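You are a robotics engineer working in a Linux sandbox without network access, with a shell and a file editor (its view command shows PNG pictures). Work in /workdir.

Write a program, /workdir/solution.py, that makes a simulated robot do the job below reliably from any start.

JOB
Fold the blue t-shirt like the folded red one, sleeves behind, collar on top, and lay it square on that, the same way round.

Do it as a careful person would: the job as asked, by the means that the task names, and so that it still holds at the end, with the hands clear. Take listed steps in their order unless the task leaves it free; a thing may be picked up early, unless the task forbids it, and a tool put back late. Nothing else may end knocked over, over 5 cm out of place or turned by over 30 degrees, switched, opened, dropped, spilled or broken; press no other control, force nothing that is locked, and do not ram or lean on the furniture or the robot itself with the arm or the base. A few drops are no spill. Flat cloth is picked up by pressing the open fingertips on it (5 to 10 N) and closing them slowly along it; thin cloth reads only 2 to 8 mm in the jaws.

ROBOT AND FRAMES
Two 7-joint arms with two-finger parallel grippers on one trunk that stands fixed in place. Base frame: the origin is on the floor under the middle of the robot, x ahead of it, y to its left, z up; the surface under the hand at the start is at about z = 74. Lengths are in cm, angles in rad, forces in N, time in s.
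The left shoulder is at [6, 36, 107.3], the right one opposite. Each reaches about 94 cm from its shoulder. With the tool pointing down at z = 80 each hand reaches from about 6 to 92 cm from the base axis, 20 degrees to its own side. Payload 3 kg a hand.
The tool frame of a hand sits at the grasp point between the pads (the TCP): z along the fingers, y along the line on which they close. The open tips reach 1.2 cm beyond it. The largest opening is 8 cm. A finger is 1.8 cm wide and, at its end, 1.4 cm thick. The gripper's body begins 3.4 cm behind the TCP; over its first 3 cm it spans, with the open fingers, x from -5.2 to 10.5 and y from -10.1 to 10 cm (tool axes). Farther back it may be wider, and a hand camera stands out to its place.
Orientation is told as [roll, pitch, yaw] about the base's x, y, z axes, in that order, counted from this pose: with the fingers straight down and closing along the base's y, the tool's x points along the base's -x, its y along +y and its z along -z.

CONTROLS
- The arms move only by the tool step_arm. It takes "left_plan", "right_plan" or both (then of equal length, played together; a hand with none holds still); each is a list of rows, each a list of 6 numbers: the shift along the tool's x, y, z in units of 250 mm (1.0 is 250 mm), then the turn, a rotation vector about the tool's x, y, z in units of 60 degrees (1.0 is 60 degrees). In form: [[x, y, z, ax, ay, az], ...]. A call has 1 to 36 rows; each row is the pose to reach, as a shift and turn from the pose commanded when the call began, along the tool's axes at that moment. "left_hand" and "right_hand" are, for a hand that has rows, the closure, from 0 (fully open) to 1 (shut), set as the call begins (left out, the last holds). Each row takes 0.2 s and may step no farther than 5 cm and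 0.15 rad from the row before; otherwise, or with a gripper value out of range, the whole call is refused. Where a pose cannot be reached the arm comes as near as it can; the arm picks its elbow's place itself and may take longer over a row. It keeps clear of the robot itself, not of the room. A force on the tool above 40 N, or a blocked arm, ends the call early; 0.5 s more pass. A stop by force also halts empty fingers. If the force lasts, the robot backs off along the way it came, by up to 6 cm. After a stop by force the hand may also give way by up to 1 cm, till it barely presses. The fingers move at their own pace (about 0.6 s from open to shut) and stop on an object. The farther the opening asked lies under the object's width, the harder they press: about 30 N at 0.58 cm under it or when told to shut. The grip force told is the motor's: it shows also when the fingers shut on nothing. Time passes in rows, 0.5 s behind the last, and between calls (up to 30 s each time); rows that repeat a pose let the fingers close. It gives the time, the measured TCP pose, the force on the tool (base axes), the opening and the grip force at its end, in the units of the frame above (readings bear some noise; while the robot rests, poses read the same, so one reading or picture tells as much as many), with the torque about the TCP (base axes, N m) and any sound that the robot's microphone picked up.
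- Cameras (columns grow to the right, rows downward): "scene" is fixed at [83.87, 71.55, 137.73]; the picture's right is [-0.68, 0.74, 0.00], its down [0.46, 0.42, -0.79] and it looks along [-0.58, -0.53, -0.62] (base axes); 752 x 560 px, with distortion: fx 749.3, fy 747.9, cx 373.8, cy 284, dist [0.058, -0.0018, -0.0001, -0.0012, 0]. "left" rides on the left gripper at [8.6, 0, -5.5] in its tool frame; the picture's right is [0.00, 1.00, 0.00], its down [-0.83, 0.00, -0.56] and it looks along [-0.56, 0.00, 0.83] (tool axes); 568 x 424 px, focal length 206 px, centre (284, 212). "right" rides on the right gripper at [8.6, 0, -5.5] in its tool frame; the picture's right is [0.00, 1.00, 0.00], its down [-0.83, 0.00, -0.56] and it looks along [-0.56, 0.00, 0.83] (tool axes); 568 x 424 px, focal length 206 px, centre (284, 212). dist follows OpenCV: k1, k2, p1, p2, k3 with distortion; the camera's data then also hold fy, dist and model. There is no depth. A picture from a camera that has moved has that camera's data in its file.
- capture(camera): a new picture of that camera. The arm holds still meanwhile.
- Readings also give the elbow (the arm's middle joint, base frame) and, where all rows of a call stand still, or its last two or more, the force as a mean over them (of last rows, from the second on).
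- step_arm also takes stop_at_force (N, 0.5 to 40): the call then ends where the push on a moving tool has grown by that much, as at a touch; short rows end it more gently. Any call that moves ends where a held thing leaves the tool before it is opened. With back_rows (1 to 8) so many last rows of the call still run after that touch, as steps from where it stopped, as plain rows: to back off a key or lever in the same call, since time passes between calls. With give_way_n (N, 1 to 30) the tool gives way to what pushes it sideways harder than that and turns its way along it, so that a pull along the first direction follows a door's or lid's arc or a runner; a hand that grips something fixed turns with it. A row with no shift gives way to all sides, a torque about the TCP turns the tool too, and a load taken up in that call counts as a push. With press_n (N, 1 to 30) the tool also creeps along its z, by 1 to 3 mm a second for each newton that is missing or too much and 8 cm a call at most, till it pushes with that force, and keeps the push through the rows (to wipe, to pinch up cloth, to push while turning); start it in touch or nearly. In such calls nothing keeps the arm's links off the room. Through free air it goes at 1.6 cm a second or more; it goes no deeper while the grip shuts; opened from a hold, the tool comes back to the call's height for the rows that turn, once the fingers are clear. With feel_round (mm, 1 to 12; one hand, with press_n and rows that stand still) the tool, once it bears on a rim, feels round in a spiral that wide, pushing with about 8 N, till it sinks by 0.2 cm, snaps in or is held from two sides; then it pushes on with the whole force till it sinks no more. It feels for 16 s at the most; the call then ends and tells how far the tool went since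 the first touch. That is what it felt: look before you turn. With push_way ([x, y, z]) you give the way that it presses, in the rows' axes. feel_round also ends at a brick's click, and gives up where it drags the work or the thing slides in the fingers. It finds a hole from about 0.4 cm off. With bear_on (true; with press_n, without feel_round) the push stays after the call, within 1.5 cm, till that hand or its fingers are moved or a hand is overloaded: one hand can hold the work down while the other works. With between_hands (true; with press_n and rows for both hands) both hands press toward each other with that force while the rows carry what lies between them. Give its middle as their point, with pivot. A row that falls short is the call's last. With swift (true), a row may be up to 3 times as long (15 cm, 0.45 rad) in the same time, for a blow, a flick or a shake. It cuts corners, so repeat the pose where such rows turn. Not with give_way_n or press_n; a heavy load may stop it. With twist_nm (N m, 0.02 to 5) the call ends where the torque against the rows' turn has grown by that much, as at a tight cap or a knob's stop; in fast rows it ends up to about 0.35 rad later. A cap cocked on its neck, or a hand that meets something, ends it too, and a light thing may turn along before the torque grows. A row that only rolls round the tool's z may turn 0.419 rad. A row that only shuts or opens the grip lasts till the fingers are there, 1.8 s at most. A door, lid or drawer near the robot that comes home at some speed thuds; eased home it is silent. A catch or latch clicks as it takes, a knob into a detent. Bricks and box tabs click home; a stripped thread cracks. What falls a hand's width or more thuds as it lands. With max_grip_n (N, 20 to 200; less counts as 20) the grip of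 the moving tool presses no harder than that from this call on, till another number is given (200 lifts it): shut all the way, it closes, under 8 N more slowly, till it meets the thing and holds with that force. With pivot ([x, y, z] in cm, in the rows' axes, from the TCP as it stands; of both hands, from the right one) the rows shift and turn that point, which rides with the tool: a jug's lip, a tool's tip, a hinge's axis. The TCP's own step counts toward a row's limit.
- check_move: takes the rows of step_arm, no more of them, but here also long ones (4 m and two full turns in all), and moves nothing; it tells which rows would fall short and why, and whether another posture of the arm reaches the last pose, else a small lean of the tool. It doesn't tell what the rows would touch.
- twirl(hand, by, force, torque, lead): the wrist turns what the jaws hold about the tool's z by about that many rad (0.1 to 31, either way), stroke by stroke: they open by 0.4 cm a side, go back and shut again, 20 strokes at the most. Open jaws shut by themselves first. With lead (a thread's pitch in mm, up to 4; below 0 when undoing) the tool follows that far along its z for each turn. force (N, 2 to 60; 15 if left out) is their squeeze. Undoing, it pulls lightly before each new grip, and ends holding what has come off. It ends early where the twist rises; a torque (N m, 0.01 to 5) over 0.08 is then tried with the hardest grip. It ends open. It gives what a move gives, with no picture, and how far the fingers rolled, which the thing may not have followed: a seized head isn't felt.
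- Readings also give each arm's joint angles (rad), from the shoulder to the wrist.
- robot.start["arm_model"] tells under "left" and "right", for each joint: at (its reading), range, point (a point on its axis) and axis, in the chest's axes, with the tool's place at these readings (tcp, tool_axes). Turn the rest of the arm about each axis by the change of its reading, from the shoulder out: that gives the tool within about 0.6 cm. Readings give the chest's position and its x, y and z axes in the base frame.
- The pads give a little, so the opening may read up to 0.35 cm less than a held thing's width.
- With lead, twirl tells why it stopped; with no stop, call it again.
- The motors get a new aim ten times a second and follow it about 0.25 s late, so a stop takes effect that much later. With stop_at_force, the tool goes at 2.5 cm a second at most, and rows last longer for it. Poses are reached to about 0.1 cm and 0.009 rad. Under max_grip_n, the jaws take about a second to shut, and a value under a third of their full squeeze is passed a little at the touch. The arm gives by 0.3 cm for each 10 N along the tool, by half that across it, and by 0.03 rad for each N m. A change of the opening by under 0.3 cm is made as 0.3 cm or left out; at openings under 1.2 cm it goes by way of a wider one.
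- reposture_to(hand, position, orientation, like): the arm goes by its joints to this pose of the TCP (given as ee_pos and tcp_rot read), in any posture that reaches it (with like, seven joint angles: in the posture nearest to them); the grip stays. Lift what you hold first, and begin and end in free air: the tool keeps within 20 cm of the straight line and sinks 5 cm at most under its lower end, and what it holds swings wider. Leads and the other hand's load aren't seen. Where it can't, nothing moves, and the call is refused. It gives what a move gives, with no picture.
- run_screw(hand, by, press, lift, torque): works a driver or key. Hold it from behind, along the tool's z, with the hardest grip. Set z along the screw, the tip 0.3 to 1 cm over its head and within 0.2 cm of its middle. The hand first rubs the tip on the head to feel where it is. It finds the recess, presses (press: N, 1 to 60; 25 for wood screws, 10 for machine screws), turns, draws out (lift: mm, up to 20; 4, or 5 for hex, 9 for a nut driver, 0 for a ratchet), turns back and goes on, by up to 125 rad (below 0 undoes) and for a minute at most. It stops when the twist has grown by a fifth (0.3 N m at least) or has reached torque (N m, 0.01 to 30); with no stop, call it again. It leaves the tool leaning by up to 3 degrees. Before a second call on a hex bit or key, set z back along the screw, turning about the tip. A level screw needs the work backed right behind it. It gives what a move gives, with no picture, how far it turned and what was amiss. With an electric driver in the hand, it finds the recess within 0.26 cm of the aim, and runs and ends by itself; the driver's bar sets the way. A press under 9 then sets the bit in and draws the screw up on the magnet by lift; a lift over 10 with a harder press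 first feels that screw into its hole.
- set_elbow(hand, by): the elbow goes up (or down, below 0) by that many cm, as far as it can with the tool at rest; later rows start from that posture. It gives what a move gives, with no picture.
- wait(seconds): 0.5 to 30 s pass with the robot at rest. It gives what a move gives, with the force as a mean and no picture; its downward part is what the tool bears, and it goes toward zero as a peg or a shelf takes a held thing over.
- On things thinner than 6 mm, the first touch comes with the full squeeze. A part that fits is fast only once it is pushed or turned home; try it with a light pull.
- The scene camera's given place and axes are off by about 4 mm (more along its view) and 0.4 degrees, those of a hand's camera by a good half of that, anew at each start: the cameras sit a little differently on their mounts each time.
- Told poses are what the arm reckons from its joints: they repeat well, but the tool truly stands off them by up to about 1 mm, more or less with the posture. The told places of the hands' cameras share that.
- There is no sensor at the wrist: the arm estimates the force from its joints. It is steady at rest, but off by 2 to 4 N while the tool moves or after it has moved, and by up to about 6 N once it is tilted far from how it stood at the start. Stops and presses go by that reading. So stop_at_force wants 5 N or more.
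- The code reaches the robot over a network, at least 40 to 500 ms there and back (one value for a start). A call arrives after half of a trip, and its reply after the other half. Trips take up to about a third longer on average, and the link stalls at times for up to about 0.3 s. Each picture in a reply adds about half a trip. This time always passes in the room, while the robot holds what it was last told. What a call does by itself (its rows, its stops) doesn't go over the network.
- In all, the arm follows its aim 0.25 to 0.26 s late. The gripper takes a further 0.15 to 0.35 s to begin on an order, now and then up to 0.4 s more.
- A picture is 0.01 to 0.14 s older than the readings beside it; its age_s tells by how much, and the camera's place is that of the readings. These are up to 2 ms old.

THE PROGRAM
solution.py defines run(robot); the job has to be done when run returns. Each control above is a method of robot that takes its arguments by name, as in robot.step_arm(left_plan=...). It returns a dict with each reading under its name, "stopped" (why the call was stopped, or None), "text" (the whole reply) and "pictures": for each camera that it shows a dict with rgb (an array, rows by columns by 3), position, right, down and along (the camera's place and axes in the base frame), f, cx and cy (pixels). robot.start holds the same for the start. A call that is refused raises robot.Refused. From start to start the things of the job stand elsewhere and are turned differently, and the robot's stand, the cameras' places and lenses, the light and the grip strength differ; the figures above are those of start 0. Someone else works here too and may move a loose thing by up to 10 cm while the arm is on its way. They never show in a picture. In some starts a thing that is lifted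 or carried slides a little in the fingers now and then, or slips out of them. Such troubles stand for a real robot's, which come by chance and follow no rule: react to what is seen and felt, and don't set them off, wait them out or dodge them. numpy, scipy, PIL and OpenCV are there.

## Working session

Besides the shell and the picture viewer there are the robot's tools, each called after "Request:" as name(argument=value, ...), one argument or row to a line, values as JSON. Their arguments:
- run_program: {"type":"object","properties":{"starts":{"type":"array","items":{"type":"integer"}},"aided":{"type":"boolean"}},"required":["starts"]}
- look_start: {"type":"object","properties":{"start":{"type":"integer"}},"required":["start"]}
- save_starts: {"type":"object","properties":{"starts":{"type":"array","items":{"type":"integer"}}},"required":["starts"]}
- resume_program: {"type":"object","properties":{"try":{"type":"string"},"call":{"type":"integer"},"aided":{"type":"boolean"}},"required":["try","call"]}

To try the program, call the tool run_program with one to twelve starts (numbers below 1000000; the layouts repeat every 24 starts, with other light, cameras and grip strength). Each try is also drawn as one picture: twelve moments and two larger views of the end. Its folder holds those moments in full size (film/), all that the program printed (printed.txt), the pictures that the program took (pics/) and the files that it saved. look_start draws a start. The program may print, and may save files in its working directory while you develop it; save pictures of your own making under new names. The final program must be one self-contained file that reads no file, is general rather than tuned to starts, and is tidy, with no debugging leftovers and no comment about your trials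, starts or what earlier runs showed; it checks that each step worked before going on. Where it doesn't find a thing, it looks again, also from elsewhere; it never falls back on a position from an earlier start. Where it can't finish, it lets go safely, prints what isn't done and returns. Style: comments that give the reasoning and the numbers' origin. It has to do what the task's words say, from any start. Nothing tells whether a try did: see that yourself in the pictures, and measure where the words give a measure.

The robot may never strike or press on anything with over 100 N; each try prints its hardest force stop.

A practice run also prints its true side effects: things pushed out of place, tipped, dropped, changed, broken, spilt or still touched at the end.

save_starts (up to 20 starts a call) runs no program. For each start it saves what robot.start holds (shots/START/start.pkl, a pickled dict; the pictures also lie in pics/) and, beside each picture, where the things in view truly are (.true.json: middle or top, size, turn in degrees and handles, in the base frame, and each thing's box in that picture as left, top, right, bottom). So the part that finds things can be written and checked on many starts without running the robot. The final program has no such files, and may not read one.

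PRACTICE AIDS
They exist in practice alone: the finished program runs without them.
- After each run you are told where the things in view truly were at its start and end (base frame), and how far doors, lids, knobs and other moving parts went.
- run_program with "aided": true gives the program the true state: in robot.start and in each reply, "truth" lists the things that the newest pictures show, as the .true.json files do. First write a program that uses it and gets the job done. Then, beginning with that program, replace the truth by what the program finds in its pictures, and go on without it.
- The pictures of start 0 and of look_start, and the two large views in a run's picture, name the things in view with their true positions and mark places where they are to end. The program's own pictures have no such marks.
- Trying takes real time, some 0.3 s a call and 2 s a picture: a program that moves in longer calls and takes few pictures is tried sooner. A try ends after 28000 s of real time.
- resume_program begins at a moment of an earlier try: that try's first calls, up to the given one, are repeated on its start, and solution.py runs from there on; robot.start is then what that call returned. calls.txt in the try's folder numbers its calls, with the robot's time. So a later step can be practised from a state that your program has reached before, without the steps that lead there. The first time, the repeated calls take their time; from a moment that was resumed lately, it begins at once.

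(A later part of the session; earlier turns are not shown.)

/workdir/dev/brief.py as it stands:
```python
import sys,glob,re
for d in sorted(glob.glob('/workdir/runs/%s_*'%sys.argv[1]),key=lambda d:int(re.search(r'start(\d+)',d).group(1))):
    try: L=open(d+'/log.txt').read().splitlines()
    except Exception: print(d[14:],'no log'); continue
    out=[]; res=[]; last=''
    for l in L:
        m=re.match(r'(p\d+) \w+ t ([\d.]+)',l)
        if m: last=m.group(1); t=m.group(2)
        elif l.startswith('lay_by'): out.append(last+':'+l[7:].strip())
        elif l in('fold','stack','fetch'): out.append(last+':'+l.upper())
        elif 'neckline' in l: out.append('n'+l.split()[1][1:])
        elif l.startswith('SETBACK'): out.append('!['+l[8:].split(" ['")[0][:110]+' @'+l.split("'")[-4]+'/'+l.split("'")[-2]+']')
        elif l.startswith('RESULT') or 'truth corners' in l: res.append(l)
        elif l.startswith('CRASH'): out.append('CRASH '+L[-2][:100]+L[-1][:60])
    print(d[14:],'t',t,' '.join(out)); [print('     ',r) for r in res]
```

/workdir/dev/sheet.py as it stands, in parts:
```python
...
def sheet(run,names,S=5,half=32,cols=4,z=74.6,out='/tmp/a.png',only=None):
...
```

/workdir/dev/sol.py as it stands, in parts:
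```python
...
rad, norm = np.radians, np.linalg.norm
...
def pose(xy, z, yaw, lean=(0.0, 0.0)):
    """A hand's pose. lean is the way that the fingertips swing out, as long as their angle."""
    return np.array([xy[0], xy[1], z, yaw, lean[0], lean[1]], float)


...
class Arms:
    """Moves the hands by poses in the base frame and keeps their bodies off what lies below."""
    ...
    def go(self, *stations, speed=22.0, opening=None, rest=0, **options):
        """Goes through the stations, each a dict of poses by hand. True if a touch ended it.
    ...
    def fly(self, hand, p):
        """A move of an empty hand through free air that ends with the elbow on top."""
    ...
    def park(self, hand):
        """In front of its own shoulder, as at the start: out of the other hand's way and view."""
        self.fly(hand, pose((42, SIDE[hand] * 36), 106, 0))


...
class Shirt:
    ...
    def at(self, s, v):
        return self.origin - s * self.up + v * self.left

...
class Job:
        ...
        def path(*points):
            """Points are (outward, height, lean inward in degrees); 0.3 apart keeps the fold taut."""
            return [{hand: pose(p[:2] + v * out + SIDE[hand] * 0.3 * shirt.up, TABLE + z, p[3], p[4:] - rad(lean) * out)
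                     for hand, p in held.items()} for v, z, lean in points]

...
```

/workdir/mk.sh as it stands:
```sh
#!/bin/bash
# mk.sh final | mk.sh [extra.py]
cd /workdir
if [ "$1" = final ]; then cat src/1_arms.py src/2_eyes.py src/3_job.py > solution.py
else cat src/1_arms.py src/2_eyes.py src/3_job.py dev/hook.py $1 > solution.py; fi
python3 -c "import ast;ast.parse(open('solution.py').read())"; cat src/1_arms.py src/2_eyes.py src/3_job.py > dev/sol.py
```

Request:
run_program(
  starts=[0,2,7,8,11,12,14,18,19,20,21,23],
  aided=true,
)

```text
start 0: the program ran to its end; ended at 530 s after 207 calls; force stops 0; side effects: wash tee is still touched; picture: runs/041_start0/film.png
truly, at the start (base frame, cm): blue t-shirt middle [57.7, 33.6, 76.8], its own corners (two of the hem, then the upper outer ends) [[53.0, 31.4, 74.2], [56.1, 36.7, 74.2], [52.7, 39.4, 75.0], [57.9, 26.7, 74.1]], the middle of its top edge [63.9, 34.5, 75.5], 20% lying open; folded red t-shirt middle [63.0, -2.3, 77.1], turned -63.0 degrees; folded cream t-shirt middle [63.7, -1.9, 75.0], turned -65.0 degrees
truly, at the end (base frame, cm): blue t-shirt middle [48.5, 28.2, 76.0], its own corners (two of the hem, then the upper outer ends) [[64.9, 15.4, 74.3], [71.5, 35.1, 75.3], [46.1, 33.8, 74.1], [40.0, 25.3, 74.4]], the middle of its top edge [31.7, 30.6, 77.8], 46% lying open; small power bank middle [38.8, -48.0, 75.1], turned -85.0 degrees; ink cartridge box middle [52.8, -47.0, 76.4], turned -6.0 degrees; travel mouse middle [46.8, -58.5, 75.6], turned -98.0 degrees; webcam box middle [59.8, -57.5, 76.5], turned -84.0 degrees
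Setback: the shirt's end is out of reach
Setback: an arm fell short
Setback: the left hand has no cloth in it
Setback: stopped in row 2 (left hand): the held thing left the tool; the commanded pose is now the measured one
Setback: the left hand has no cloth in it

start 2: the program ran to its end; ended at 538 s after 217 calls; force stops 0; side effects: none; picture: runs/041_start2/film.png
truly, at the start (base frame, cm): blue t-shirt middle [61.5, 13.4, 76.8], its own corners (two of the hem, then the upper outer ends) [[56.7, 11.5, 74.2], [60.1, 16.6, 74.2], [56.8, 19.5, 75.0], [61.3, 6.5, 74.1]], the middle of its top edge [67.7, 13.9, 75.5], 20% lying open; folded red t-shirt middle [65.1, -17.5, 77.1], turned -119.0 degrees; folded cream t-shirt middle [66.0, -17.2, 75.0], turned -122.0 degrees
truly, at the end (base frame, cm): blue t-shirt middle [60.8, 21.4, 74.9], its own corners (two of the hem, then the upper outer ends) [[38.4, 26.5, 74.7], [40.4, 20.0, 74.2], [71.5, 25.1, 74.1], [70.6, 20.1, 74.8]], the middle of its top edge [80.2, 20.9, 74.2], 49% lying open
The shirt has to be done again: it does not line up with the pile; its size differs from the pile's

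start 7: the program ran to its end; ended at 467 s after 201 calls; force stops 0; side effects: none; picture: runs/041_start7/film.png
truly, at the start (base frame, cm): blue t-shirt middle [66.7, -0.3, 76.8], its own corners (two of the hem, then the upper outer ends) [[62.9, -3.8, 74.2], [64.2, 2.2, 74.2], [60.2, 3.7, 75.0], [69.0, -6.8, 74.1]], the middle of its top edge [72.3, 2.4, 75.5], 20% lying open; folded red t-shirt middle [65.9, -38.1, 77.1], turned -88.0 degrees; folded cream t-shirt middle [66.9, -37.6, 75.0], turned -90.0 degrees
truly, at the end (base frame, cm): blue t-shirt middle [66.4, -39.1, 79.1], its own corners (two of the hem, then the upper outer ends) [[72.5, -33.3, 79.3], [72.6, -47.0, 74.7], [76.7, -44.2, 78.2], [71.7, -41.4, 79.4]], the middle of its top edge [78.1, -35.5, 77.2], 33% lying open; folded red t-shirt middle [65.9, -38.1, 77.1], turned -88.0 degrees; folded cream t-shirt middle [66.9, -37.6, 75.0], turned -90.0 degrees
Setback: stopped in row 11 (left hand): the arm was blocked (forearm on something outside); the commanded pose is now the measured one
Setback: stopped in row 12 (left hand): the arm was blocked; the commanded pose is now the measured one
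The left hand could not be taken away: stopped in row 2 (left hand): the arm was blocked; the commanded pose is now the measured one
The shirt has to be done again: its size differs from the pile's
Setback: the right hand has no cloth in it
Setback: the right hand has no cloth in it
Setback: the right hand has no cloth in it
Not done: the right hand has no cloth in it

start 8: the program ran to its end; ended at 237 s after 114 calls; force stops 0; side effects: none; picture: runs/041_start8/film.png
truly, at the start (base frame, cm): blue t-shirt middle [68.9, 18.3, 76.8], its own corners (two of the hem, then the upper outer ends) [[65.6, 14.3, 74.2], [66.2, 20.5, 74.2], [62.0, 21.5, 75.0], [72.0, 12.1, 74.1]], the middle of its top edge [74.2, 21.7, 75.5], 20% lying open; folded red t-shirt middle [63.1, -24.1, 77.1], turned -75.0 degrees; folded cream t-shirt middle [64.1, -22.9, 75.0], turned -77.0 degrees
truly, at the end (base frame, cm): blue t-shirt middle [67.2, 20.8, 74.9], its own corners (two of the hem, then the upper outer ends) [[84.1, 4.6, 74.4], [56.3, -2.1, 74.3], [54.5, 28.6, 74.1], [85.3, 24.9, 74.6]], the middle of its top edge [61.2, 33.3, 74.1], 71% lying open; folded red t-shirt middle [63.1, -24.1, 77.1], turned -75.0 degrees; folded cream t-shirt middle [64.1, -22.9, 75.0], turned -77.0 degrees; small power bank middle [53.8, -63.0, 75.1], turned -85.0 degrees
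Setback: an arm fell short
Setback: an arm fell short
Setback: an arm fell short
Setback: an arm fell short
Setback: an arm fell short
Setback: an arm fell short
Not done: an arm fell short

start 11: the program ran to its end; ended at 182 s after 109 calls; force stops 0; side effects: none; picture: runs/041_start11/film.png
truly, at the start (base frame, cm): blue t-shirt middle [64.8, 3.3, 76.8], its own corners (two of the hem, then the upper outer ends) [[62.5, -1.3, 74.2], [61.6, 4.8, 74.2], [57.3, 4.8, 75.0], [69.2, -2.0, 74.1]], the middle of its top edge [69.1, 7.8, 75.5], 20% lying open; folded red t-shirt middle [64.7, -31.8, 77.1], turned -116.0 degrees; folded cream t-shirt middle [65.6, -31.4, 75.0], turned -119.0 degrees
truly, at the end (base frame, cm): blue t-shirt middle [61.1, 21.7, 76.0], its own corners (two of the hem, then the upper outer ends) [[56.7, 13.3, 74.1], [51.2, 11.8, 74.7], [56.6, 3.3, 74.6], [62.5, 33.1, 74.4]], the middle of its top edge [57.3, 24.8, 79.2], 28% lying open; folded red t-shirt middle [64.7, -31.8, 77.1], turned -116.0 degrees; folded cream t-shirt middle [65.6, -31.4, 75.0], turned -119.0 degrees
Setback: stopped in row 11 (left hand): the arm was blocked (forearm on something outside); the commanded pose is now the measured one
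Setback: the left hand has no cloth in it
Setback: the left hand has no cloth in it
Setback: the left hand has no cloth in it
Setback: the left hand has no cloth in it
Setback: the left hand has no cloth in it
Not done: the left hand has no cloth in it

start 12: the program ran to its end; ended at 529 s after 209 calls; force stops 0; side effects: wash tee is still touched; picture: runs/041_start12/film.png
truly, at the start (base frame, cm): blue t-shirt middle [66.1, -3.4, 76.8], its own corners (two of the hem, then the upper outer ends) [[61.9, -6.3, 74.2], [64.1, -0.5, 74.2], [60.3, 1.6, 75.0], [67.4, -10.1, 74.1]], the middle of its top edge [72.1, -1.5, 75.5], 20% lying open; folded red t-shirt middle [74.7, -28.1, 77.1], turned -113.0 degrees; folded cream t-shirt middle [75.6, -27.7, 75.0], turned -115.0 degrees
truly, at the end (base frame, cm): blue t-shirt middle [57.5, 6.1, 76.2], its own corners (two of the hem, then the upper outer ends) [[61.8, 1.5, 74.1], [66.7, 6.8, 78.0], [36.0, 15.8, 83.5], [59.7, 2.8, 74.3]], the middle of its top edge [55.7, 7.5, 74.1], 30% lying open; folded red t-shirt middle [74.7, -28.1, 77.1], turned -113.0 degrees
Setback: stopped (right hand): the arm was blocked; the commanded pose is now the measured one
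Setback: an arm fell short

start 14: the program ran to its end; ended at 525 s after 233 calls; force stops 0; side effects: none; picture: runs/041_start14/film.png
truly, at the start (base frame, cm): blue t-shirt middle [63.8, 2.0, 76.8], its own corners (two of the hem, then the upper outer ends) [[59.2, -0.3, 74.2], [62.2, 5.1, 74.2], [58.7, 7.7, 75.0], [64.1, -4.9, 74.1]], the middle of its top edge [70.0, 3.0, 75.5], 20% lying open; folded red t-shirt middle [74.1, -27.8, 77.1], turned -82.0 degrees; folded cream t-shirt middle [75.3, -26.8, 75.0], turned -85.0 degrees
truly, at the end (base frame, cm): blue t-shirt middle [73.6, 13.6, 75.5], its own corners (two of the hem, then the upper outer ends) [[77.3, 4.8, 74.1], [69.1, -7.5, 75.2], [75.5, -2.7, 74.6], [73.7, 35.0, 76.0]], the middle of its top edge [67.7, 19.7, 74.2], 35% lying open; folded red t-shirt middle [74.1, -27.8, 77.1], turned -82.0 degrees
Setback: stopped in row 11 (left hand): the arm was blocked (forearm on something outside); the commanded pose is now the measured one
Setback: stopped in row 10 (left hand): the arm was blocked; the commanded pose is now the measured one
The left hand could not be taken away: stopped in row 2 (left hand): the arm was blocked; the commanded pose is now the measured one
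Setback: stopped in row 10 (left hand): the arm was blocked; the commanded pose is now the measured one
The left hand could not be taken away: stopped in row 2 (left hand): the arm was blocked; the commanded pose is now the measured one

start 18: the program ran to its end; ended at 522 s after 225 calls; force stops 0; side effects: none; picture: runs/041_start18/film.png
truly, at the start (base frame, cm): blue t-shirt middle [68.0, 3.1, 76.8], its own corners (two of the hem, then the upper outer ends) [[63.2, 1.2, 74.2], [66.6, 6.4, 74.2], [63.4, 9.3, 75.0], [67.8, -3.7, 74.1]], the middle of its top edge [74.2, 3.7, 75.5], 20% lying open; folded red t-shirt middle [71.6, -36.1, 77.1], turned -103.0 degrees; folded cream t-shirt middle [72.6, -36.1, 75.0], turned -106.0 degrees
truly, at the end (base frame, cm): blue t-shirt middle [64.5, 16.4, 74.7], its own corners (two of the hem, then the upper outer ends) [[76.0, 25.6, 74.2], [78.8, -0.9, 75.6], [52.4, -2.0, 74.2], [59.7, 33.9, 74.1]], the middle of its top edge [46.7, 16.8, 74.2], 72% lying open; folded red t-shirt middle [71.6, -36.1, 77.1], turned -103.0 degrees; folded cream t-shirt middle [72.6, -36.1, 75.0], turned -106.0 degrees
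Setback: stopped in row 11 (left hand): the arm was blocked; the commanded pose is now the measured one
The left hand could not be taken away: stopped in row 2 (left hand): the arm was blocked (forearm on something outside); the commanded pose is now the measured one
The right hand could not be taken away: stopped (left hand): the arm was blocked (forearm on something outside); the commanded pose is now the measured one
Setback: stopped in row 11 (left hand): the arm was blocked; the commanded pose is now the measured one
Setback: stopped in row 11 (left hand): the arm was blocked; the commanded pose is now the measured one
Setback: stopped in row 2 (left hand): the arm was blocked (forearm on something outside); the commanded pose is now the measured one

start 19: the program ran to its end; ended at 369 s after 176 calls; force stops 0; side effects: none; picture: runs/041_start19/film.png
truly, at the start (base frame, cm): blue t-shirt middle [60.0, -2.8, 76.8], its own corners (two of the hem, then the upper outer ends) [[56.2, -6.3, 74.2], [57.5, -0.3, 74.2], [53.5, 1.3, 75.0], [62.3, -9.3, 74.1]], the middle of its top edge [65.6, -0.1, 75.5], 20% lying open; folded red t-shirt middle [49.9, -36.1, 77.1], turned -79.0 degrees; folded cream t-shirt middle [51.0, -34.9, 75.0], turned -82.0 degrees
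truly, at the end (base frame, cm): blue t-shirt middle [49.6, -36.8, 79.4], its own corners (two of the hem, then the upper outer ends) [[56.4, -26.0, 78.5], [58.6, -39.1, 79.1], [57.0, -37.4, 79.6], [54.7, -39.8, 80.3]], the middle of its top edge [60.6, -33.6, 78.3], 31% lying open; folded red t-shirt middle [49.9, -36.1, 77.1], turned -79.0 degrees; folded cream t-shirt middle [51.0, -34.9, 75.0], turned -82.0 degrees
Setback: stopped in row 11 (left hand): the arm was blocked (forearm on something outside); the commanded pose is now the measured one
Setback: stopped in row 10 (left hand): the arm was blocked (forearm on something outside); the commanded pose is now the measured one
The shirt has to be done again: it does not line up with the pile; its size differs from the pile's
Setback: the right hand has no cloth in it
Setback: the right hand has no cloth in it
Setback: the right hand has no cloth in it
Not done: the right hand has no cloth in it

start 20: the program ran to its end; ended at 547 s after 230 calls; force stops 0; side effects: none; picture: runs/041_start20/film.png
truly, at the start (base frame, cm): blue t-shirt middle [67.3, 4.5, 76.8], its own corners (two of the hem, then the upper outer ends) [[62.7, 2.3, 74.2], [65.7, 7.7, 74.2], [62.3, 10.3, 75.0], [67.5, -2.4, 74.1]], the middle of its top edge [73.5, 5.4, 75.6], 20% lying open; folded red t-shirt middle [74.9, -25.9, 77.1], turned -94.0 degrees; folded cream t-shirt middle [75.9, -25.9, 75.0], turned -96.0 degrees
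truly, at the end (base frame, cm): blue t-shirt middle [74.3, 23.3, 75.4], its own corners (two of the hem, then the upper outer ends) [[72.7, 3.8, 74.4], [68.7, 6.7, 74.2], [65.7, 25.4, 74.6], [66.9, 28.3, 74.1]], the middle of its top edge [78.8, 42.2, 76.0], 39% lying open; folded red t-shirt middle [74.9, -25.9, 77.1], turned -94.0 degrees; folded cream t-shirt middle [75.9, -25.9, 75.0], turned -96.0 degrees
Setback: stopped in row 12 (left hand): the arm was blocked (forearm on something outside); the commanded pose is now the measured one
Setback: an arm fell short
Setback: stopped in row 6 (left hand): the arm was blocked; the commanded pose is now the measured one
The left hand could not be taken away: stopped in row 2 (left hand): the arm was blocked; the commanded pose is now the measured one
Setback: stopped in row 4 (right hand): the held thing left the tool; the commanded pose is now the measured one

start 21: the program ran to its end; ended at 550 s after 209 calls; force stops 0; side effects: none; picture: runs/041_start21/film.png
truly, at the start (base frame, cm): blue t-shirt middle [64.7, 4.1, 76.8], its own corners (two of the hem, then the upper outer ends) [[60.4, 1.3, 74.2], [62.8, 7.0, 74.2], [59.1, 9.3, 75.0], [65.8, -2.7, 74.1]], the middle of its top edge [70.8, 5.7, 75.5], 20% lying open; folded red t-shirt middle [69.5, -20.1, 77.1], turned -110.0 degrees; folded cream t-shirt middle [70.4, -19.9, 75.0], turned -112.0 degrees
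truly, at the end (base frame, cm): blue t-shirt middle [70.6, 22.9, 75.2], its own corners (two of the hem, then the upper outer ends) [[64.1, 31.1, 74.6], [65.4, 41.7, 74.6], [59.6, 37.7, 74.2], [74.5, 1.2, 74.1]], the middle of its top edge [62.5, 12.3, 74.2], 44% lying open; folded red t-shirt middle [69.5, -20.1, 77.1], turned -110.0 degrees; folded cream t-shirt middle [70.4, -19.9, 75.0], turned -112.0 degrees
Setback: stopped in row 1 (left hand): the arm was blocked (forearm on something outside); the commanded pose is now the measured one
Setback: the right hand has no cloth in it

start 23: the program ran to its end; ended at 341 s after 154 calls; force stops 0; side effects: none; picture: runs/041_start23/film.png
truly, at the start (base frame, cm): blue t-shirt middle [72.4, 11.4, 76.8], its own corners (two of the hem, then the upper outer ends) [[67.6, 9.7, 74.2], [71.1, 14.7, 74.2], [67.9, 17.7, 75.0], [72.0, 4.6, 74.1]], the middle of its top edge [78.6, 11.7, 75.5], 20% lying open; folded red t-shirt middle [78.7, -26.4, 77.1], turned -87.0 degrees; folded cream t-shirt middle [79.8, -25.8, 75.0], turned -89.0 degrees
truly, at the end (base frame, cm): blue t-shirt middle [78.1, -26.7, 79.4], its own corners (two of the hem, then the upper outer ends) [[87.0, -21.6, 78.6], [86.6, -32.9, 78.5], [84.0, -23.8, 78.6], [84.4, -28.3, 79.5]], the middle of its top edge [89.8, -25.4, 78.3], 29% lying open
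Setback: an arm fell short
The left hand could not be taken away: an arm fell short
The right hand could not be taken away: an arm fell short
Done: the blue shirt lies folded on the red one.
```

```bash
cd /workdir && python3 dev/brief.py 041
```

```text
041_start0 t 503.3 p4:ends ![the shirt's end is out of reach @spread/lay_by_ends] p9:ends ![an arm fell short @pinch/go] p12:corners p15:ends p17:hem p18:hem p19:hem n.018 p21:hem p21:ends ![the left hand has no cloth in it @lay_by_ends/check_hold] p22:corners p25:ends ![stopped in row 2 (left hand): the held thing left the tool; the commanded pose is now the measured one @hang/go] p29:ends ![the left hand has no cloth in it @sweep/check_hold] p33:ends CRASH RuntimeError: time limit
041_start2 t 518.8 p4:ends p6:corners p7:hem p8:hem n.062 p10:FOLD p12:STACK n.070 p15:FETCH p18:ends p20:corners p21:corners p22:corners p23:hem n.065 p25:FOLD CRASH RuntimeError: time limit
      RESULT ['it does not line up with the pile', "its size differs from the pile's"] u -11.68 12.23 v -11.96 10.92 w [18.9, 20.8, 22.6] fill 0.84 red 0.0
        truth corners [[-10.5, -9.3], [11.1, -8.5], [9.1, 10.3], [-10.2, 8.3]] own [[8.3, 7.1], [6.5, -8.3], [4.2, 0.4], [6.5, -1.3]] neck [[11.5, -0.4]] top 81.8
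041_start7 t 435.9 p4:ends ![stopped in row 11 (left hand): the arm was blocked (forearm on something outside); the commanded pose is now t @hang/go] ![stopped in row 8 (right hand): the held thing left the tool; the commanded pose is now the measured one @clear_hands/go] p7:ends ![stopped in row 12 (left hand): the arm was blocked; the commanded pose is now the measured one @sweep/go] ![stopped in row 2 (left hand): the arm was blocked; the commanded pose is now the measured one @clear_hands/go] p9:corners p10:hem p12:corners p13:hem n.107 p15:FOLD p17:STACK n.075 p20:FETCH ![the right hand has no cloth in it @pinch/check_hold] p22:FETCH ![the right hand has no cloth in it @pinch/check_hold] p24:FETCH ![the right hand has no cloth in it @pinch/check_hold]
      RESULT ["its size differs from the pile's"] u -11.42 12.56 v -11.83 10.77 w [18.9, 21.5, 22.5] fill 0.87 red 0.0
        truth corners [[-10.5, 7.9], [-9.8, -8.2], [10.1, -12.4], [10.2, 11.1]] own [[6.8, 4.6], [6.5, -9.1], [10.6, -6.4], [5.8, -3.4]] neck [[12.2, 2.2]] top 81.3
041_start8 t 212.1 p4:ends p6:corners p7:hem ![an arm fell short @fly/go] p8:hem ![an arm fell short @fly/go] p9:hem ![an arm fell short @fly/go] p10:hem ![an arm fell short @fly/go] p11:hem ![an arm fell short @fly/go] p12:hem ![an arm fell short @fly/go]
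041_start11 t 159.0 p4:ends ![stopped in row 11 (left hand): the arm was blocked (forearm on something outside); the commanded pose is now t @hang/go] ![stopped in row 8 (right hand): the held thing left the tool; the commanded pose is now the measured one @clear_hands/go] p7:ends ![the left hand has no cloth in it @pinch/check_hold] p9:ends ![the left hand has no cloth in it @pinch/check_hold] p11:ends ![the left hand has no cloth in it @pinch/check_hold] p13:ends ![the left hand has no cloth in it @pinch/check_hold] p15:ends ![the left hand has no cloth in it @pinch/check_hold]
041_start12 t 509.7 p4:ends p6:hem n.067 p8:FOLD ![stopped (right hand): the arm was blocked; the commanded pose is now the measured one @hover/fly] p10:corners p11:corners p12:corners p13:corners p14:ends ![an arm fell short @hang/go] p17:ends p19:corners p20:corners p21:corners p22:corners p24:ends CRASH RuntimeError: time limit
041_start14 t 525.2 p4:ends ![stopped in row 11 (left hand): the arm was blocked (forearm on something outside); the commanded pose is now t @hang/go] p7:ends p9:hem p11:corners p12:corners p13:corners p15:ends ![stopped in row 10 (left hand): the arm was blocked; the commanded pose is now the measured one @sweep/go] ![stopped in row 2 (left hand): the arm was blocked (forearm on something outside); the commanded pose is now th @clear_hands/go] ![stopped in row 2 (left hand): the arm was blocked; the commanded pose is now the measured one @clear_hands/go] p17:corners p18:corners p19:corners p20:corners p22:ends ![stopped in row 10 (left hand): the arm was blocked; the commanded pose is now the measured one @sweep/go] ![stopped in row 2 (left hand): the arm was blocked (forearm on something outside); the commanded pose is now th @clear_hands/go] ![stopped in row 2 (left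 hand): the arm was blocked; the commanded pose is now the measured one @clear_hands/go] p25:ends CRASH RuntimeError: time limit
041_start18 t 494.1 p4:ends ![stopped in row 11 (left hand): the arm was blocked; the commanded pose is now the measured one @hang/go] ![stopped in row 2 (left hand): the arm was blocked (forearm on something outside); the commanded pose is now th @clear_hands/go] ![stopped in row 2 (left hand): the arm was blocked (forearm on something outside); the commanded pose is now th @clear_hands/go] ![stopped (left hand): the arm was blocked (forearm on something outside); the commanded pose is now the measure @park/fly] p8:ends p10:hem p11:corners p12:corners p13:corners p15:ends ![stopped in row 11 (left hand): the arm was blocked; the commanded pose is now the measured one @sweep/go] ![stopped in row 2 (left hand): the arm was blocked; the commanded pose is now the measured one @clear_hands/go] p18:ends ![stopped in row 11 (left hand): the arm was blocked; the commanded pose is now the measured one @sweep/go] p21:ends ![stopped in row 2 (left hand): the arm was blocked (forearm on something outside); the commanded pose is now th @hang/go] p25:ends p27:corners CRASH RuntimeError: time limit
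041_start19 t 340.6 p4:ends ![stopped in row 11 (left hand): the arm was blocked (forearm on something outside); the commanded pose is now t @hang/go] p7:ends ![stopped in row 10 (left hand): the arm was blocked (forearm on something outside); the commanded pose is now t @hang/go] p9:corners p10:hem n.087 p12:FOLD p14:STACK n.093 p17:FETCH ![the right hand has no cloth in it @pinch/check_hold] p19:FETCH ![the right hand has no cloth in it @pinch/check_hold] p21:FETCH ![the right hand has no cloth in it @pinch/check_hold]
      RESULT ['it does not line up with the pile', "its size differs from the pile's"] u -11.77 11.71 v -11.79 10.86 w [18.9, 21.2, 22.6] fill 0.85 red 0.0
        truth corners [[-10.1, 8.3], [-10.1, -8.6], [8.7, -11.8], [10.3, 8.9]] own [[8.3, 8.7], [8.0, -4.6], [6.7, -2.6], [4.0, -4.5]] neck [[11.0, 0.5]] top 81.5
041_start20 t 522.1 p4:ends ![stopped in row 12 (left hand): the arm was blocked (forearm on something outside); the commanded pose is now t @hang/go] p7:ends p9:corners p10:corners p11:corners p12:corners p14:ends p16:corners p17:hem ![an arm fell short @fly/go] p18:hem ![stopped in row 6 (left hand): the arm was blocked; the commanded pose is now the measured one @sweep/go] ![stopped in row 2 (left hand): the arm was blocked; the commanded pose is now the measured one @clear_hands/go] ![stopped in row 2 (left hand): the arm was blocked; the commanded pose is now the measured one @clear_hands/go] p19:corners ![stopped in row 4 (right hand): the held thing left the tool; the commanded pose is now the measured one @hang/go] p22:ends p24:corners p25:corners CRASH RuntimeError: time limit
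041_start21 t 522.8 p4:ends ![stopped in row 1 (left hand): the arm was blocked (forearm on something outside); the commanded pose is now th @hang/go] p7:ends p9:corners p10:corners p11:corners p12:corners p14:ends p16:corners p17:corners ![the right hand has no cloth in it @pinch/check_hold] p18:corners p19:corners p20:corners p22:ends CRASH RuntimeError: time limit
041_start23 t 331.8 p4:ends p6:hem n.085 p8:FOLD ![an arm fell short @fly/go] ![an arm fell short @fly/go] ![an arm fell short @clear_hands/go] p10:corners p11:corners p12:hem n.083 p14:FOLD p16:STACK n.114
      RESULT [] u -11.31 12.18 v -10.26 10.12 w [17.5, 19.5, 20.4] fill 0.89 red 0.0
        truth corners [[-11.2, 8.1], [-10.8, -7.9], [10.8, -8.5], [10.0, 9.2]] own [[8.5, 4.4], [7.5, -6.9], [5.4, 2.3], [5.6, -2.2]] neck [[11.1, 0.4]] top 81.4
```

```bash
cd /workdir && cat > dev/seq.py <<'E'
import sys; sys.path.insert(0,'/workdir/dev')
from sheet import *
# seq.py RUN "start:a-b,c start:..." 
rows=[]
kw=eval('dict(%s)'%(sys.argv[3] if len(sys.argv)>3 else ''))
for spec in sys.argv[2].split():
    n,r=spec.split(':'); names=[]
    for q in r.split(','):
        a,_,b=q.partition('-'); names+=['p%d'%i for i in range(int(a),int(b or a)+1)]
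    sheet(sys.argv[1],names,**{**dict(S=4,half=30,cols=len(names),only=[int(n)]),**kw}); rows.append(cv2.imread('/tmp/a.png'))
W=max(r.shape[1] for r in rows); cv2.imwrite('/tmp/a.png',np.vstack([np.pad(r,((0,0),(0,W-r.shape[1]),(0,0))) for r in rows]))
E
python3 dev/seq.py 041 "21:9-13,16-18 14:9-14,17-18 20:9-13,16-17,24 12:10-13,19-22"
```

```text
(no output)
```

View /tmp/a.png

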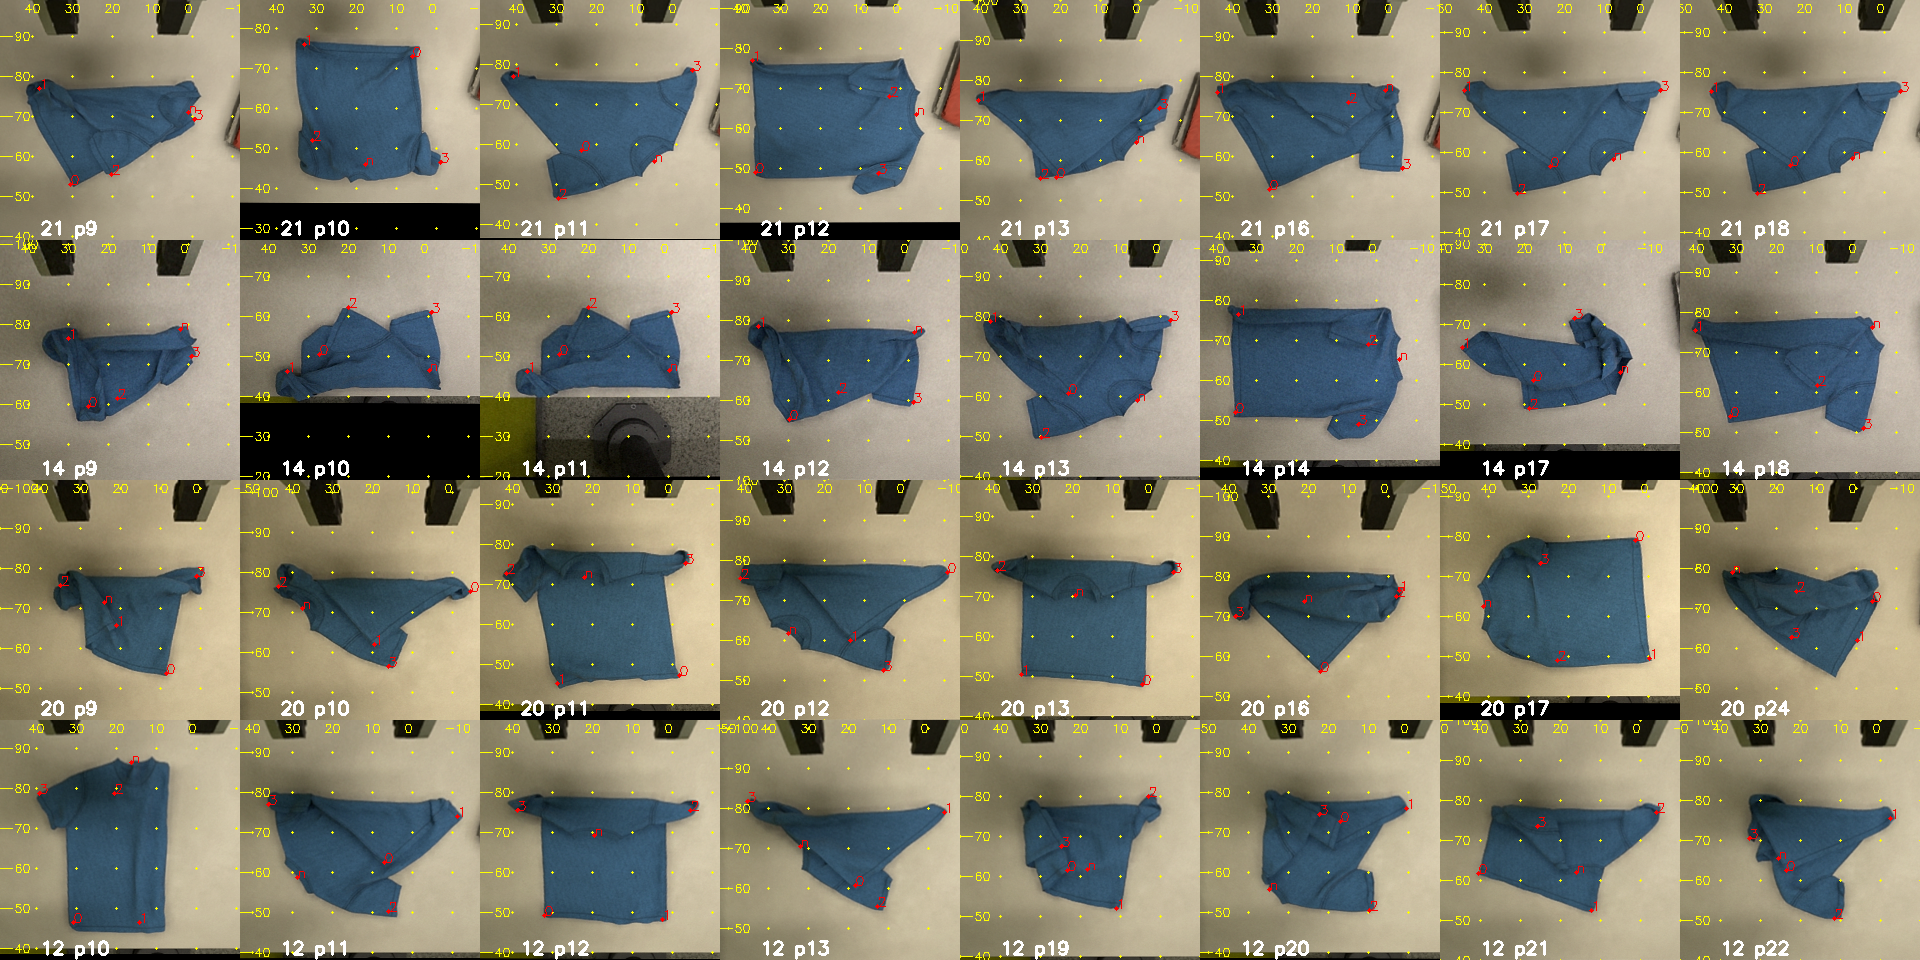

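```bash
cd /workdir && head -16 runs/041_start11/log.txt | cut -c1-250; sed -n 1,32p runs/041_start11/calls.txt | tr '\n' ';'; ls runs/041_start11/film; grep -A3 -B3 SETBACK runs/041_start8/log.txt | head -12 | cut -c1-250;  grep -A2 -B4 SETBACK runs/041_start23/log.txt | head -22 | cut -c1-250; grep -B4 -m1 SETBACK runs/041_start12/log.txt | cut -c1-250
```

```text
p1 left t 5.0 top 81.1 own [[62.5, -1.3, 74.2], [61.6, 4.8, 74.2], [57.3, 4.8, 75.0], [69.2, -2.0, 74.1]] neck [69.1, 7.8, 75.5]
p2 right t 10.8 top 81.1 own [[62.5, -1.3, 74.2], [61.6, 4.8, 74.2], [57.3, 4.8, 75.0], [69.2, -2.0, 74.1]] neck [69.1, 7.8, 75.5]
   survey 40.0 53.75 [64.6, -31.9] -24.44 22.6 18.78 hem [44.5, 17.0]
p3 left t 17.0 top 81.1 own [[62.5, -1.3, 74.2], [61.6, 4.8, 74.2], [57.3, 4.8, 75.0], [69.2, -2.0, 74.1]] neck [69.1, 7.8, 75.5]
   fit [58.1, 17.7] 72.14 area 288.81 stray 0.62 hem/col/sides/sh [0.0, 0.0, 0.0, 0.0, 0.0, 1.0]
p4 left t 18.4 top 81.1 own [[62.5, -1.3, 74.2], [61.6, 4.8, 74.2], [57.3, 4.8, 75.0], [69.2, -2.0, 74.1]] neck [69.1, 7.8, 75.5]
lay_by_ends
   pinch L[70.6, -4.7, 76.3] y35 l[0, 0] w0.41 R[42.0, -36.0, 106.0] y0 l[0, 0] w8.00
p5 right t 38.8 top 85.6 own [[52.2, 9.0, 74.4], [67.6, -3.5, 74.9], [73.0, -0.3, 74.8], [36.9, 15.4, 78.7]] neck [48.1, 0.9, 74.7]
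   pinch L[37.5, 16.5, 84.9] y-2 l[0, 0] w0.38 R[62.1, -5.2, 75.7] y58 l[0, 0] w0.64
SETBACK stopped in row 11 (left hand): the arm was blocked (forearm on something outside); the commanded pose is now the measured one ['lay_by_ends', 'lay_away', 'hang', 'go']
clear_hands
SETBACK stopped in row 8 (right hand): the held thing left the tool; the commanded pose is now the measured one ['<module>', 'run', 'run', 'clear_hands', 'go']
p6 left t 69.1 top 80.5 own [[56.7, 13.3, 74.1], [51.2, 11.8, 74.7], [56.6, 2.9, 74.8], [62.5, 33.1, 74.4]] neck [57.3, 24.9, 79.2]
   fit [69.9, 25.9] -4.53 area 373.12 stray 0.0 hem/col/sides/sh [0.0, 0.9, 0.0, 0.0, 0.3, 0.9]
p7 left t 70.7 top 80.5 own [[56.7, 13.3, 74.1], [51.2, 11.8, 74.7], [56.6, 2.9, 74.8], [62.5, 33.1, 74.4]] neck [57.3, 24.9, 79.2]
1 1.1 s wait;2 3.0 s reposture_to;3 5.0 s reposture_to;4 5.0 s capture;5 8.0 s reposture_to;6 10.8 s reposture_to;7 10.8 s capture;8 13.7 s reposture_to;9 17.0 s reposture_to;10 17.1 s capture;11 18.4 s reposture_to;12 18.4 s capture;13 20.2 s reposture_to;14 21.7 s step_arm;15 23.1 s step_arm;16 25.2 s step_arm;17 28.4 s step_arm;18 30.4 s step_arm;19 35.7 s step_arm;20 38.8 s reposture_to;21 38.9 s capture;22 40.8 s reposture_to;23 42.1 s step_arm;24 43.5 s step_arm;25 49.8 s step_arm;26 53.6 s step_arm;27 56.0 s step_arm;28 57.9 s step_arm;29 59.1 s step_arm;30 61.2 s reposture_to;31 63.1 s step_arm;32 64.1 s step_arm;00_0s.png
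01_11s.png
02_28s.png
03_41s.png
04_61s.png
05_74s.png
06_92s.png
07_104s.png
08_124s.png
09_141s.png
10_167s.png
11_182s.png
p7 left t 104.0 top 78.6 own [[84.1, 4.6, 74.4], [56.3, -2.1, 74.3], [54.5, 28.6, 74.1], [85.3, 24.9, 74.6]] neck [61.2, 33.3, 74.1]
   fit [63.2, 42.7] 100.67 area 1023.62 stray 6.25 hem/col/sides/sh [1.0, 0.0, 0.6, 0.8, 0.0, 0.0]
lay_by_hem
SETBACK an arm fell short ['lay_by_hem', 'take_two', 'hover', 'fly', 'go']
clear_hands
p8 left t 126.3 top 78.6 own [[84.1, 4.6, 74.4], [56.3, -2.1, 74.3], [54.5, 28.6, 74.1], [85.3, 24.9, 74.6]] neck [61.2, 33.3, 74.1]
   fit [63.2, 42.7] 100.58 area 1024.75 stray 6.31 hem/col/sides/sh [1.0, 0.0, 0.6, 0.8, 0.0, 0.0]
lay_by_hem
SETBACK an arm fell short ['lay_by_hem', 'take_two', 'hover', 'fly', 'go']
clear_hands
p9 left t 147.7 top 78.6 own [[84.1, 4.6, 74.4], [56.3, -2.1, 74.3], [54.5, 28.6, 74.1], [85.3, 24.9, 74.6]] neck [61.2, 33.3, 74.1]
   fit [63.1, 42.7] 100.73 area 1022.62 stray 6.25 hem/col/sides/sh [1.0, 0.0, 0.6, 0.8, 0.0, 0.0]
   pinch L[82.6, 9.9, 75.6] y-2 l[10, 0] w0.31 R[52.7, 11.5, 75.7] y-2 l[15, -1] w0.39
p9 left t 124.8 top 76.5 own [[48.2, 32.6, 75.5], [49.1, 16.8, 74.1], [79.9, 20.2, 74.1], [83.9, 32.0, 75.3]] neck [89.6, 16.7, 75.1]
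   folded -1 8.12
   L [14.4, 19.0, 17.7, 16.2, 15.6, 15.5, 15.4, 15.5, 15.4, 15.7] R [8.3, 8.2, 8.1, 8.2, 8.1, 8.0, 8.2, 8.0, 8.2, 7.8] origin [89.7, 16.5] -1.91 end 43.24
SETBACK an arm fell short ['fold', '_fold_under', 'fold_under', 'hover', 'fly', 'go']
clear_hands
SETBACK an arm fell short ['run', 'clear_hands', 'park', 'fly', 'go']
SETBACK an arm fell short ['<module>', 'run', 'run', 'clear_hands', 'go']
p10 left t 146.5 top 76.5 own [[48.2, 32.6, 75.5], [49.1, 16.8, 74.1], [79.9, 20.2, 74.1], [83.9, 32.0, 75.3]] neck [89.6, 16.7, 75.1]
   fit [89.7, 16.3] -1.99 area 1009.5 stray 0.0 hem/col/sides/sh [0.7, 1.0, 1.0, 0.0, 0.7, 0.1]
   pinch L[80.1, 9.1, 75.5] y-2 l[4, 0] w0.31 R[50.1, 10.4, 75.7] y-2 l[15, -1] w0.28
p9 left t 131.2 top 76.1 own [[46.5, 30.6, 75.3], [46.3, 14.2, 74.2], [78.6, 20.5, 74.2], [78.6, 39.2, 74.8]] neck [86.3, 16.2, 75.4]
   folded -1 8.32
   L [14.4, 21.2, 23.0, 20.5, 16.1, 15.7, 15.5, 15.4, 15.0, 14.8] R [8.7, 8.6, 8.4, 8.6, 8.7, 8.6, 8.5, 8.7, 8.8, 8.9] origin [86.9, 15.5] -2.01 end 43.16
SETBACK stopped (right hand): the arm was blocked; the commanded pose is now the measured one ['fold', '_fold_under', 'fold_under', 'hover', 'fly']
```

View /workdir/runs/041_start11/film.png

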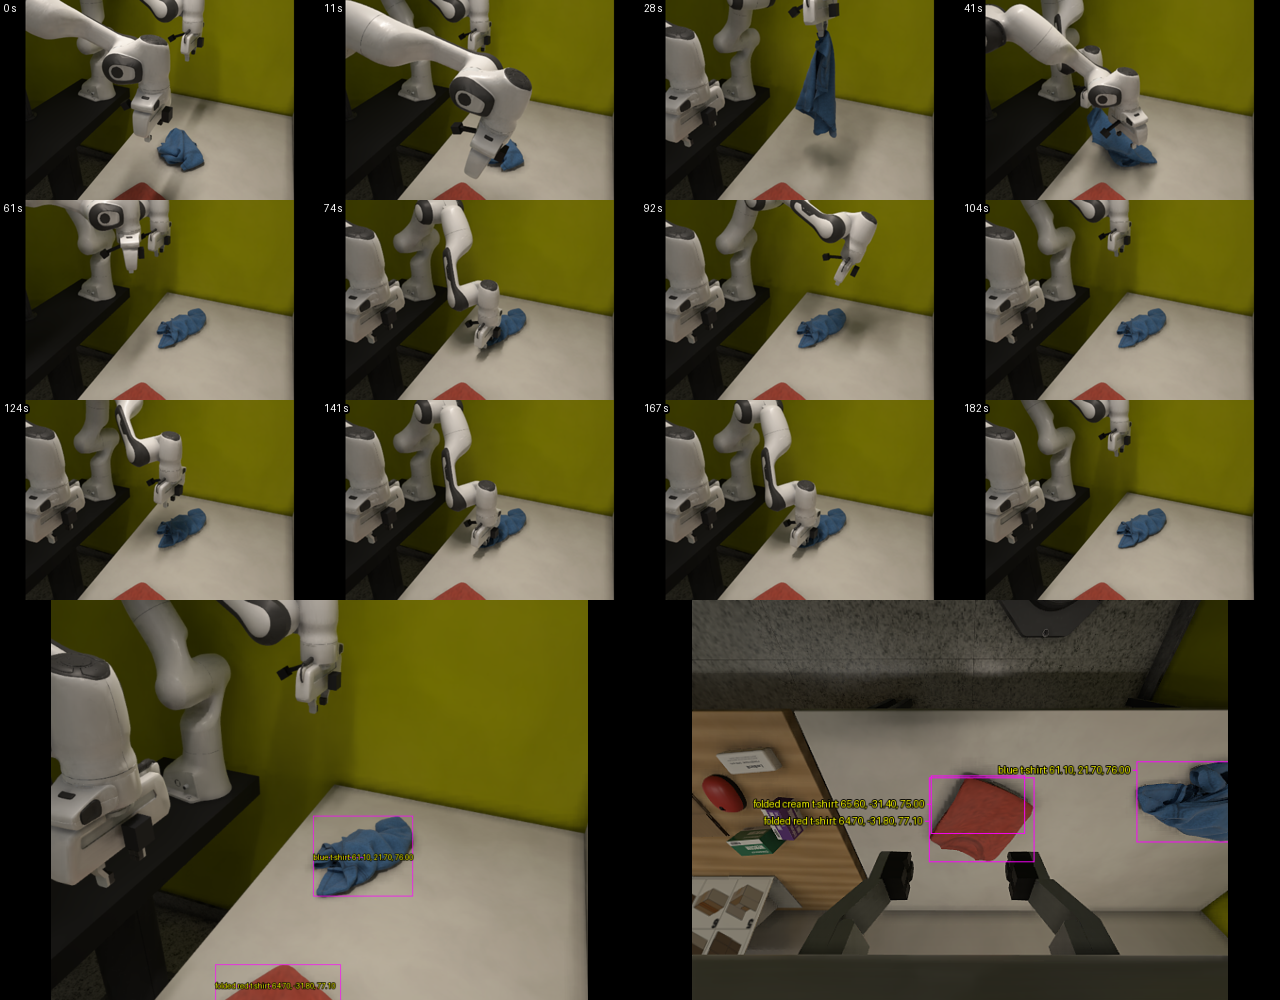

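```bash
cd /workdir && cat > dev/x10.py <<'E'
def el(A,tag):
    l=A.last; log(tag,np.array(l['left_ee_pos']),'yaw',int(np.degrees(A.at['left'][3])),'elbow',np.array(l['left_elbow']),'q',np.round(l['left_joint angles'],2).tolist())
@guarded
def run(robot):
    A=Arms(robot); A.park('right')
    def G(x,y,z,yaw,lean=(0,0),tag='',**k): A.go({'left':pose((x,y),z,rad(yaw),rad(np.array(lean)))},**k); el(A,tag)
    def up():
        A.last=robot.set_elbow(hand='left',by=30); el(A,'  up'); log('   ',A.last['clock'],A.last['text'][:160].replace('\n',' '))
    for raise_ in (0,1):
        A.fly('left',pose((70.6,-4.7),92,rad(35))); el(A,'fly')
        G(65,-1,128,-2); G(77,-8,121,-2); G(60,2,100,-2); G(37.5,16.5,90,-2,tag='trail end')
        if raise_: up()
        G(37.5,16.5,97,-2); G(41,24,105,-26)
        if raise_: up()
        G(44.5,31.5,112,-50,tag='hang')
        if raise_: up()
        G(44.5,40,112,-50,tag='taut'); G(49,39,102,-50); G(60,39,92,-50); G(76,39,88,-50,tag='laid')
    A.fly('left',pose((77,38),90,rad(-60))); el(A,'fly corners'); G(44.5,33,112,-60); G(44.5,40,112,-60)
    A.fly('left',pose((50,32),90,rad(-45))); el(A,'fly hem'); G(51,31,122,-45); G(86,32,119,-45,speed=70); G(62,32,92,-45,speed=70); G(46,32,85,-45,(15,0),speed=70)
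E
./mk.sh dev/x10.py
```

```text
(no output)
```

Request:
run_program(
  starts=[0],
  aided=true,
)

```text
start 0: the program ran to its end; ended at 76 s after 37 calls; force stops 0; side effects: none; picture: runs/042_start0/film.png
truly, at the start (base frame, cm): blue t-shirt middle [57.7, 33.6, 76.8], its own corners (two of the hem, then the upper outer ends) [[53.0, 31.4, 74.2], [56.1, 36.7, 74.2], [52.7, 39.4, 75.0], [57.9, 26.7, 74.1]], the middle of its top edge [63.9, 34.5, 75.5], 20% lying open; folded red t-shirt middle [63.0, -2.3, 77.1], turned -63.0 degrees; folded cream t-shirt middle [63.7, -1.9, 75.0], turned -65.0 degrees
truly, at the end (base frame, cm): blue t-shirt middle [57.7, 33.6, 76.8], its own corners (two of the hem, then the upper outer ends) [[53.0, 31.4, 74.2], [56.1, 36.7, 74.2], [52.7, 39.4, 75.0], [57.9, 26.7, 74.1]], the middle of its top edge [63.9, 34.5, 75.5], 20% lying open; small power bank middle [38.8, -48.0, 75.1], turned -85.0 degrees; ink cartridge box middle [52.8, -47.0, 76.4], turned -6.0 degrees; travel mouse middle [46.8, -58.5, 75.6], turned -98.0 degrees; folded cream t-shirt middle [63.7, -1.9, 75.0], turned -65.0 degrees; folded red t-shirt middle [63.0, -2.3, 77.1], turned -63.0 degrees; webcam box middle [59.8, -57.5, 76.5], turned -84.0 degrees
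```

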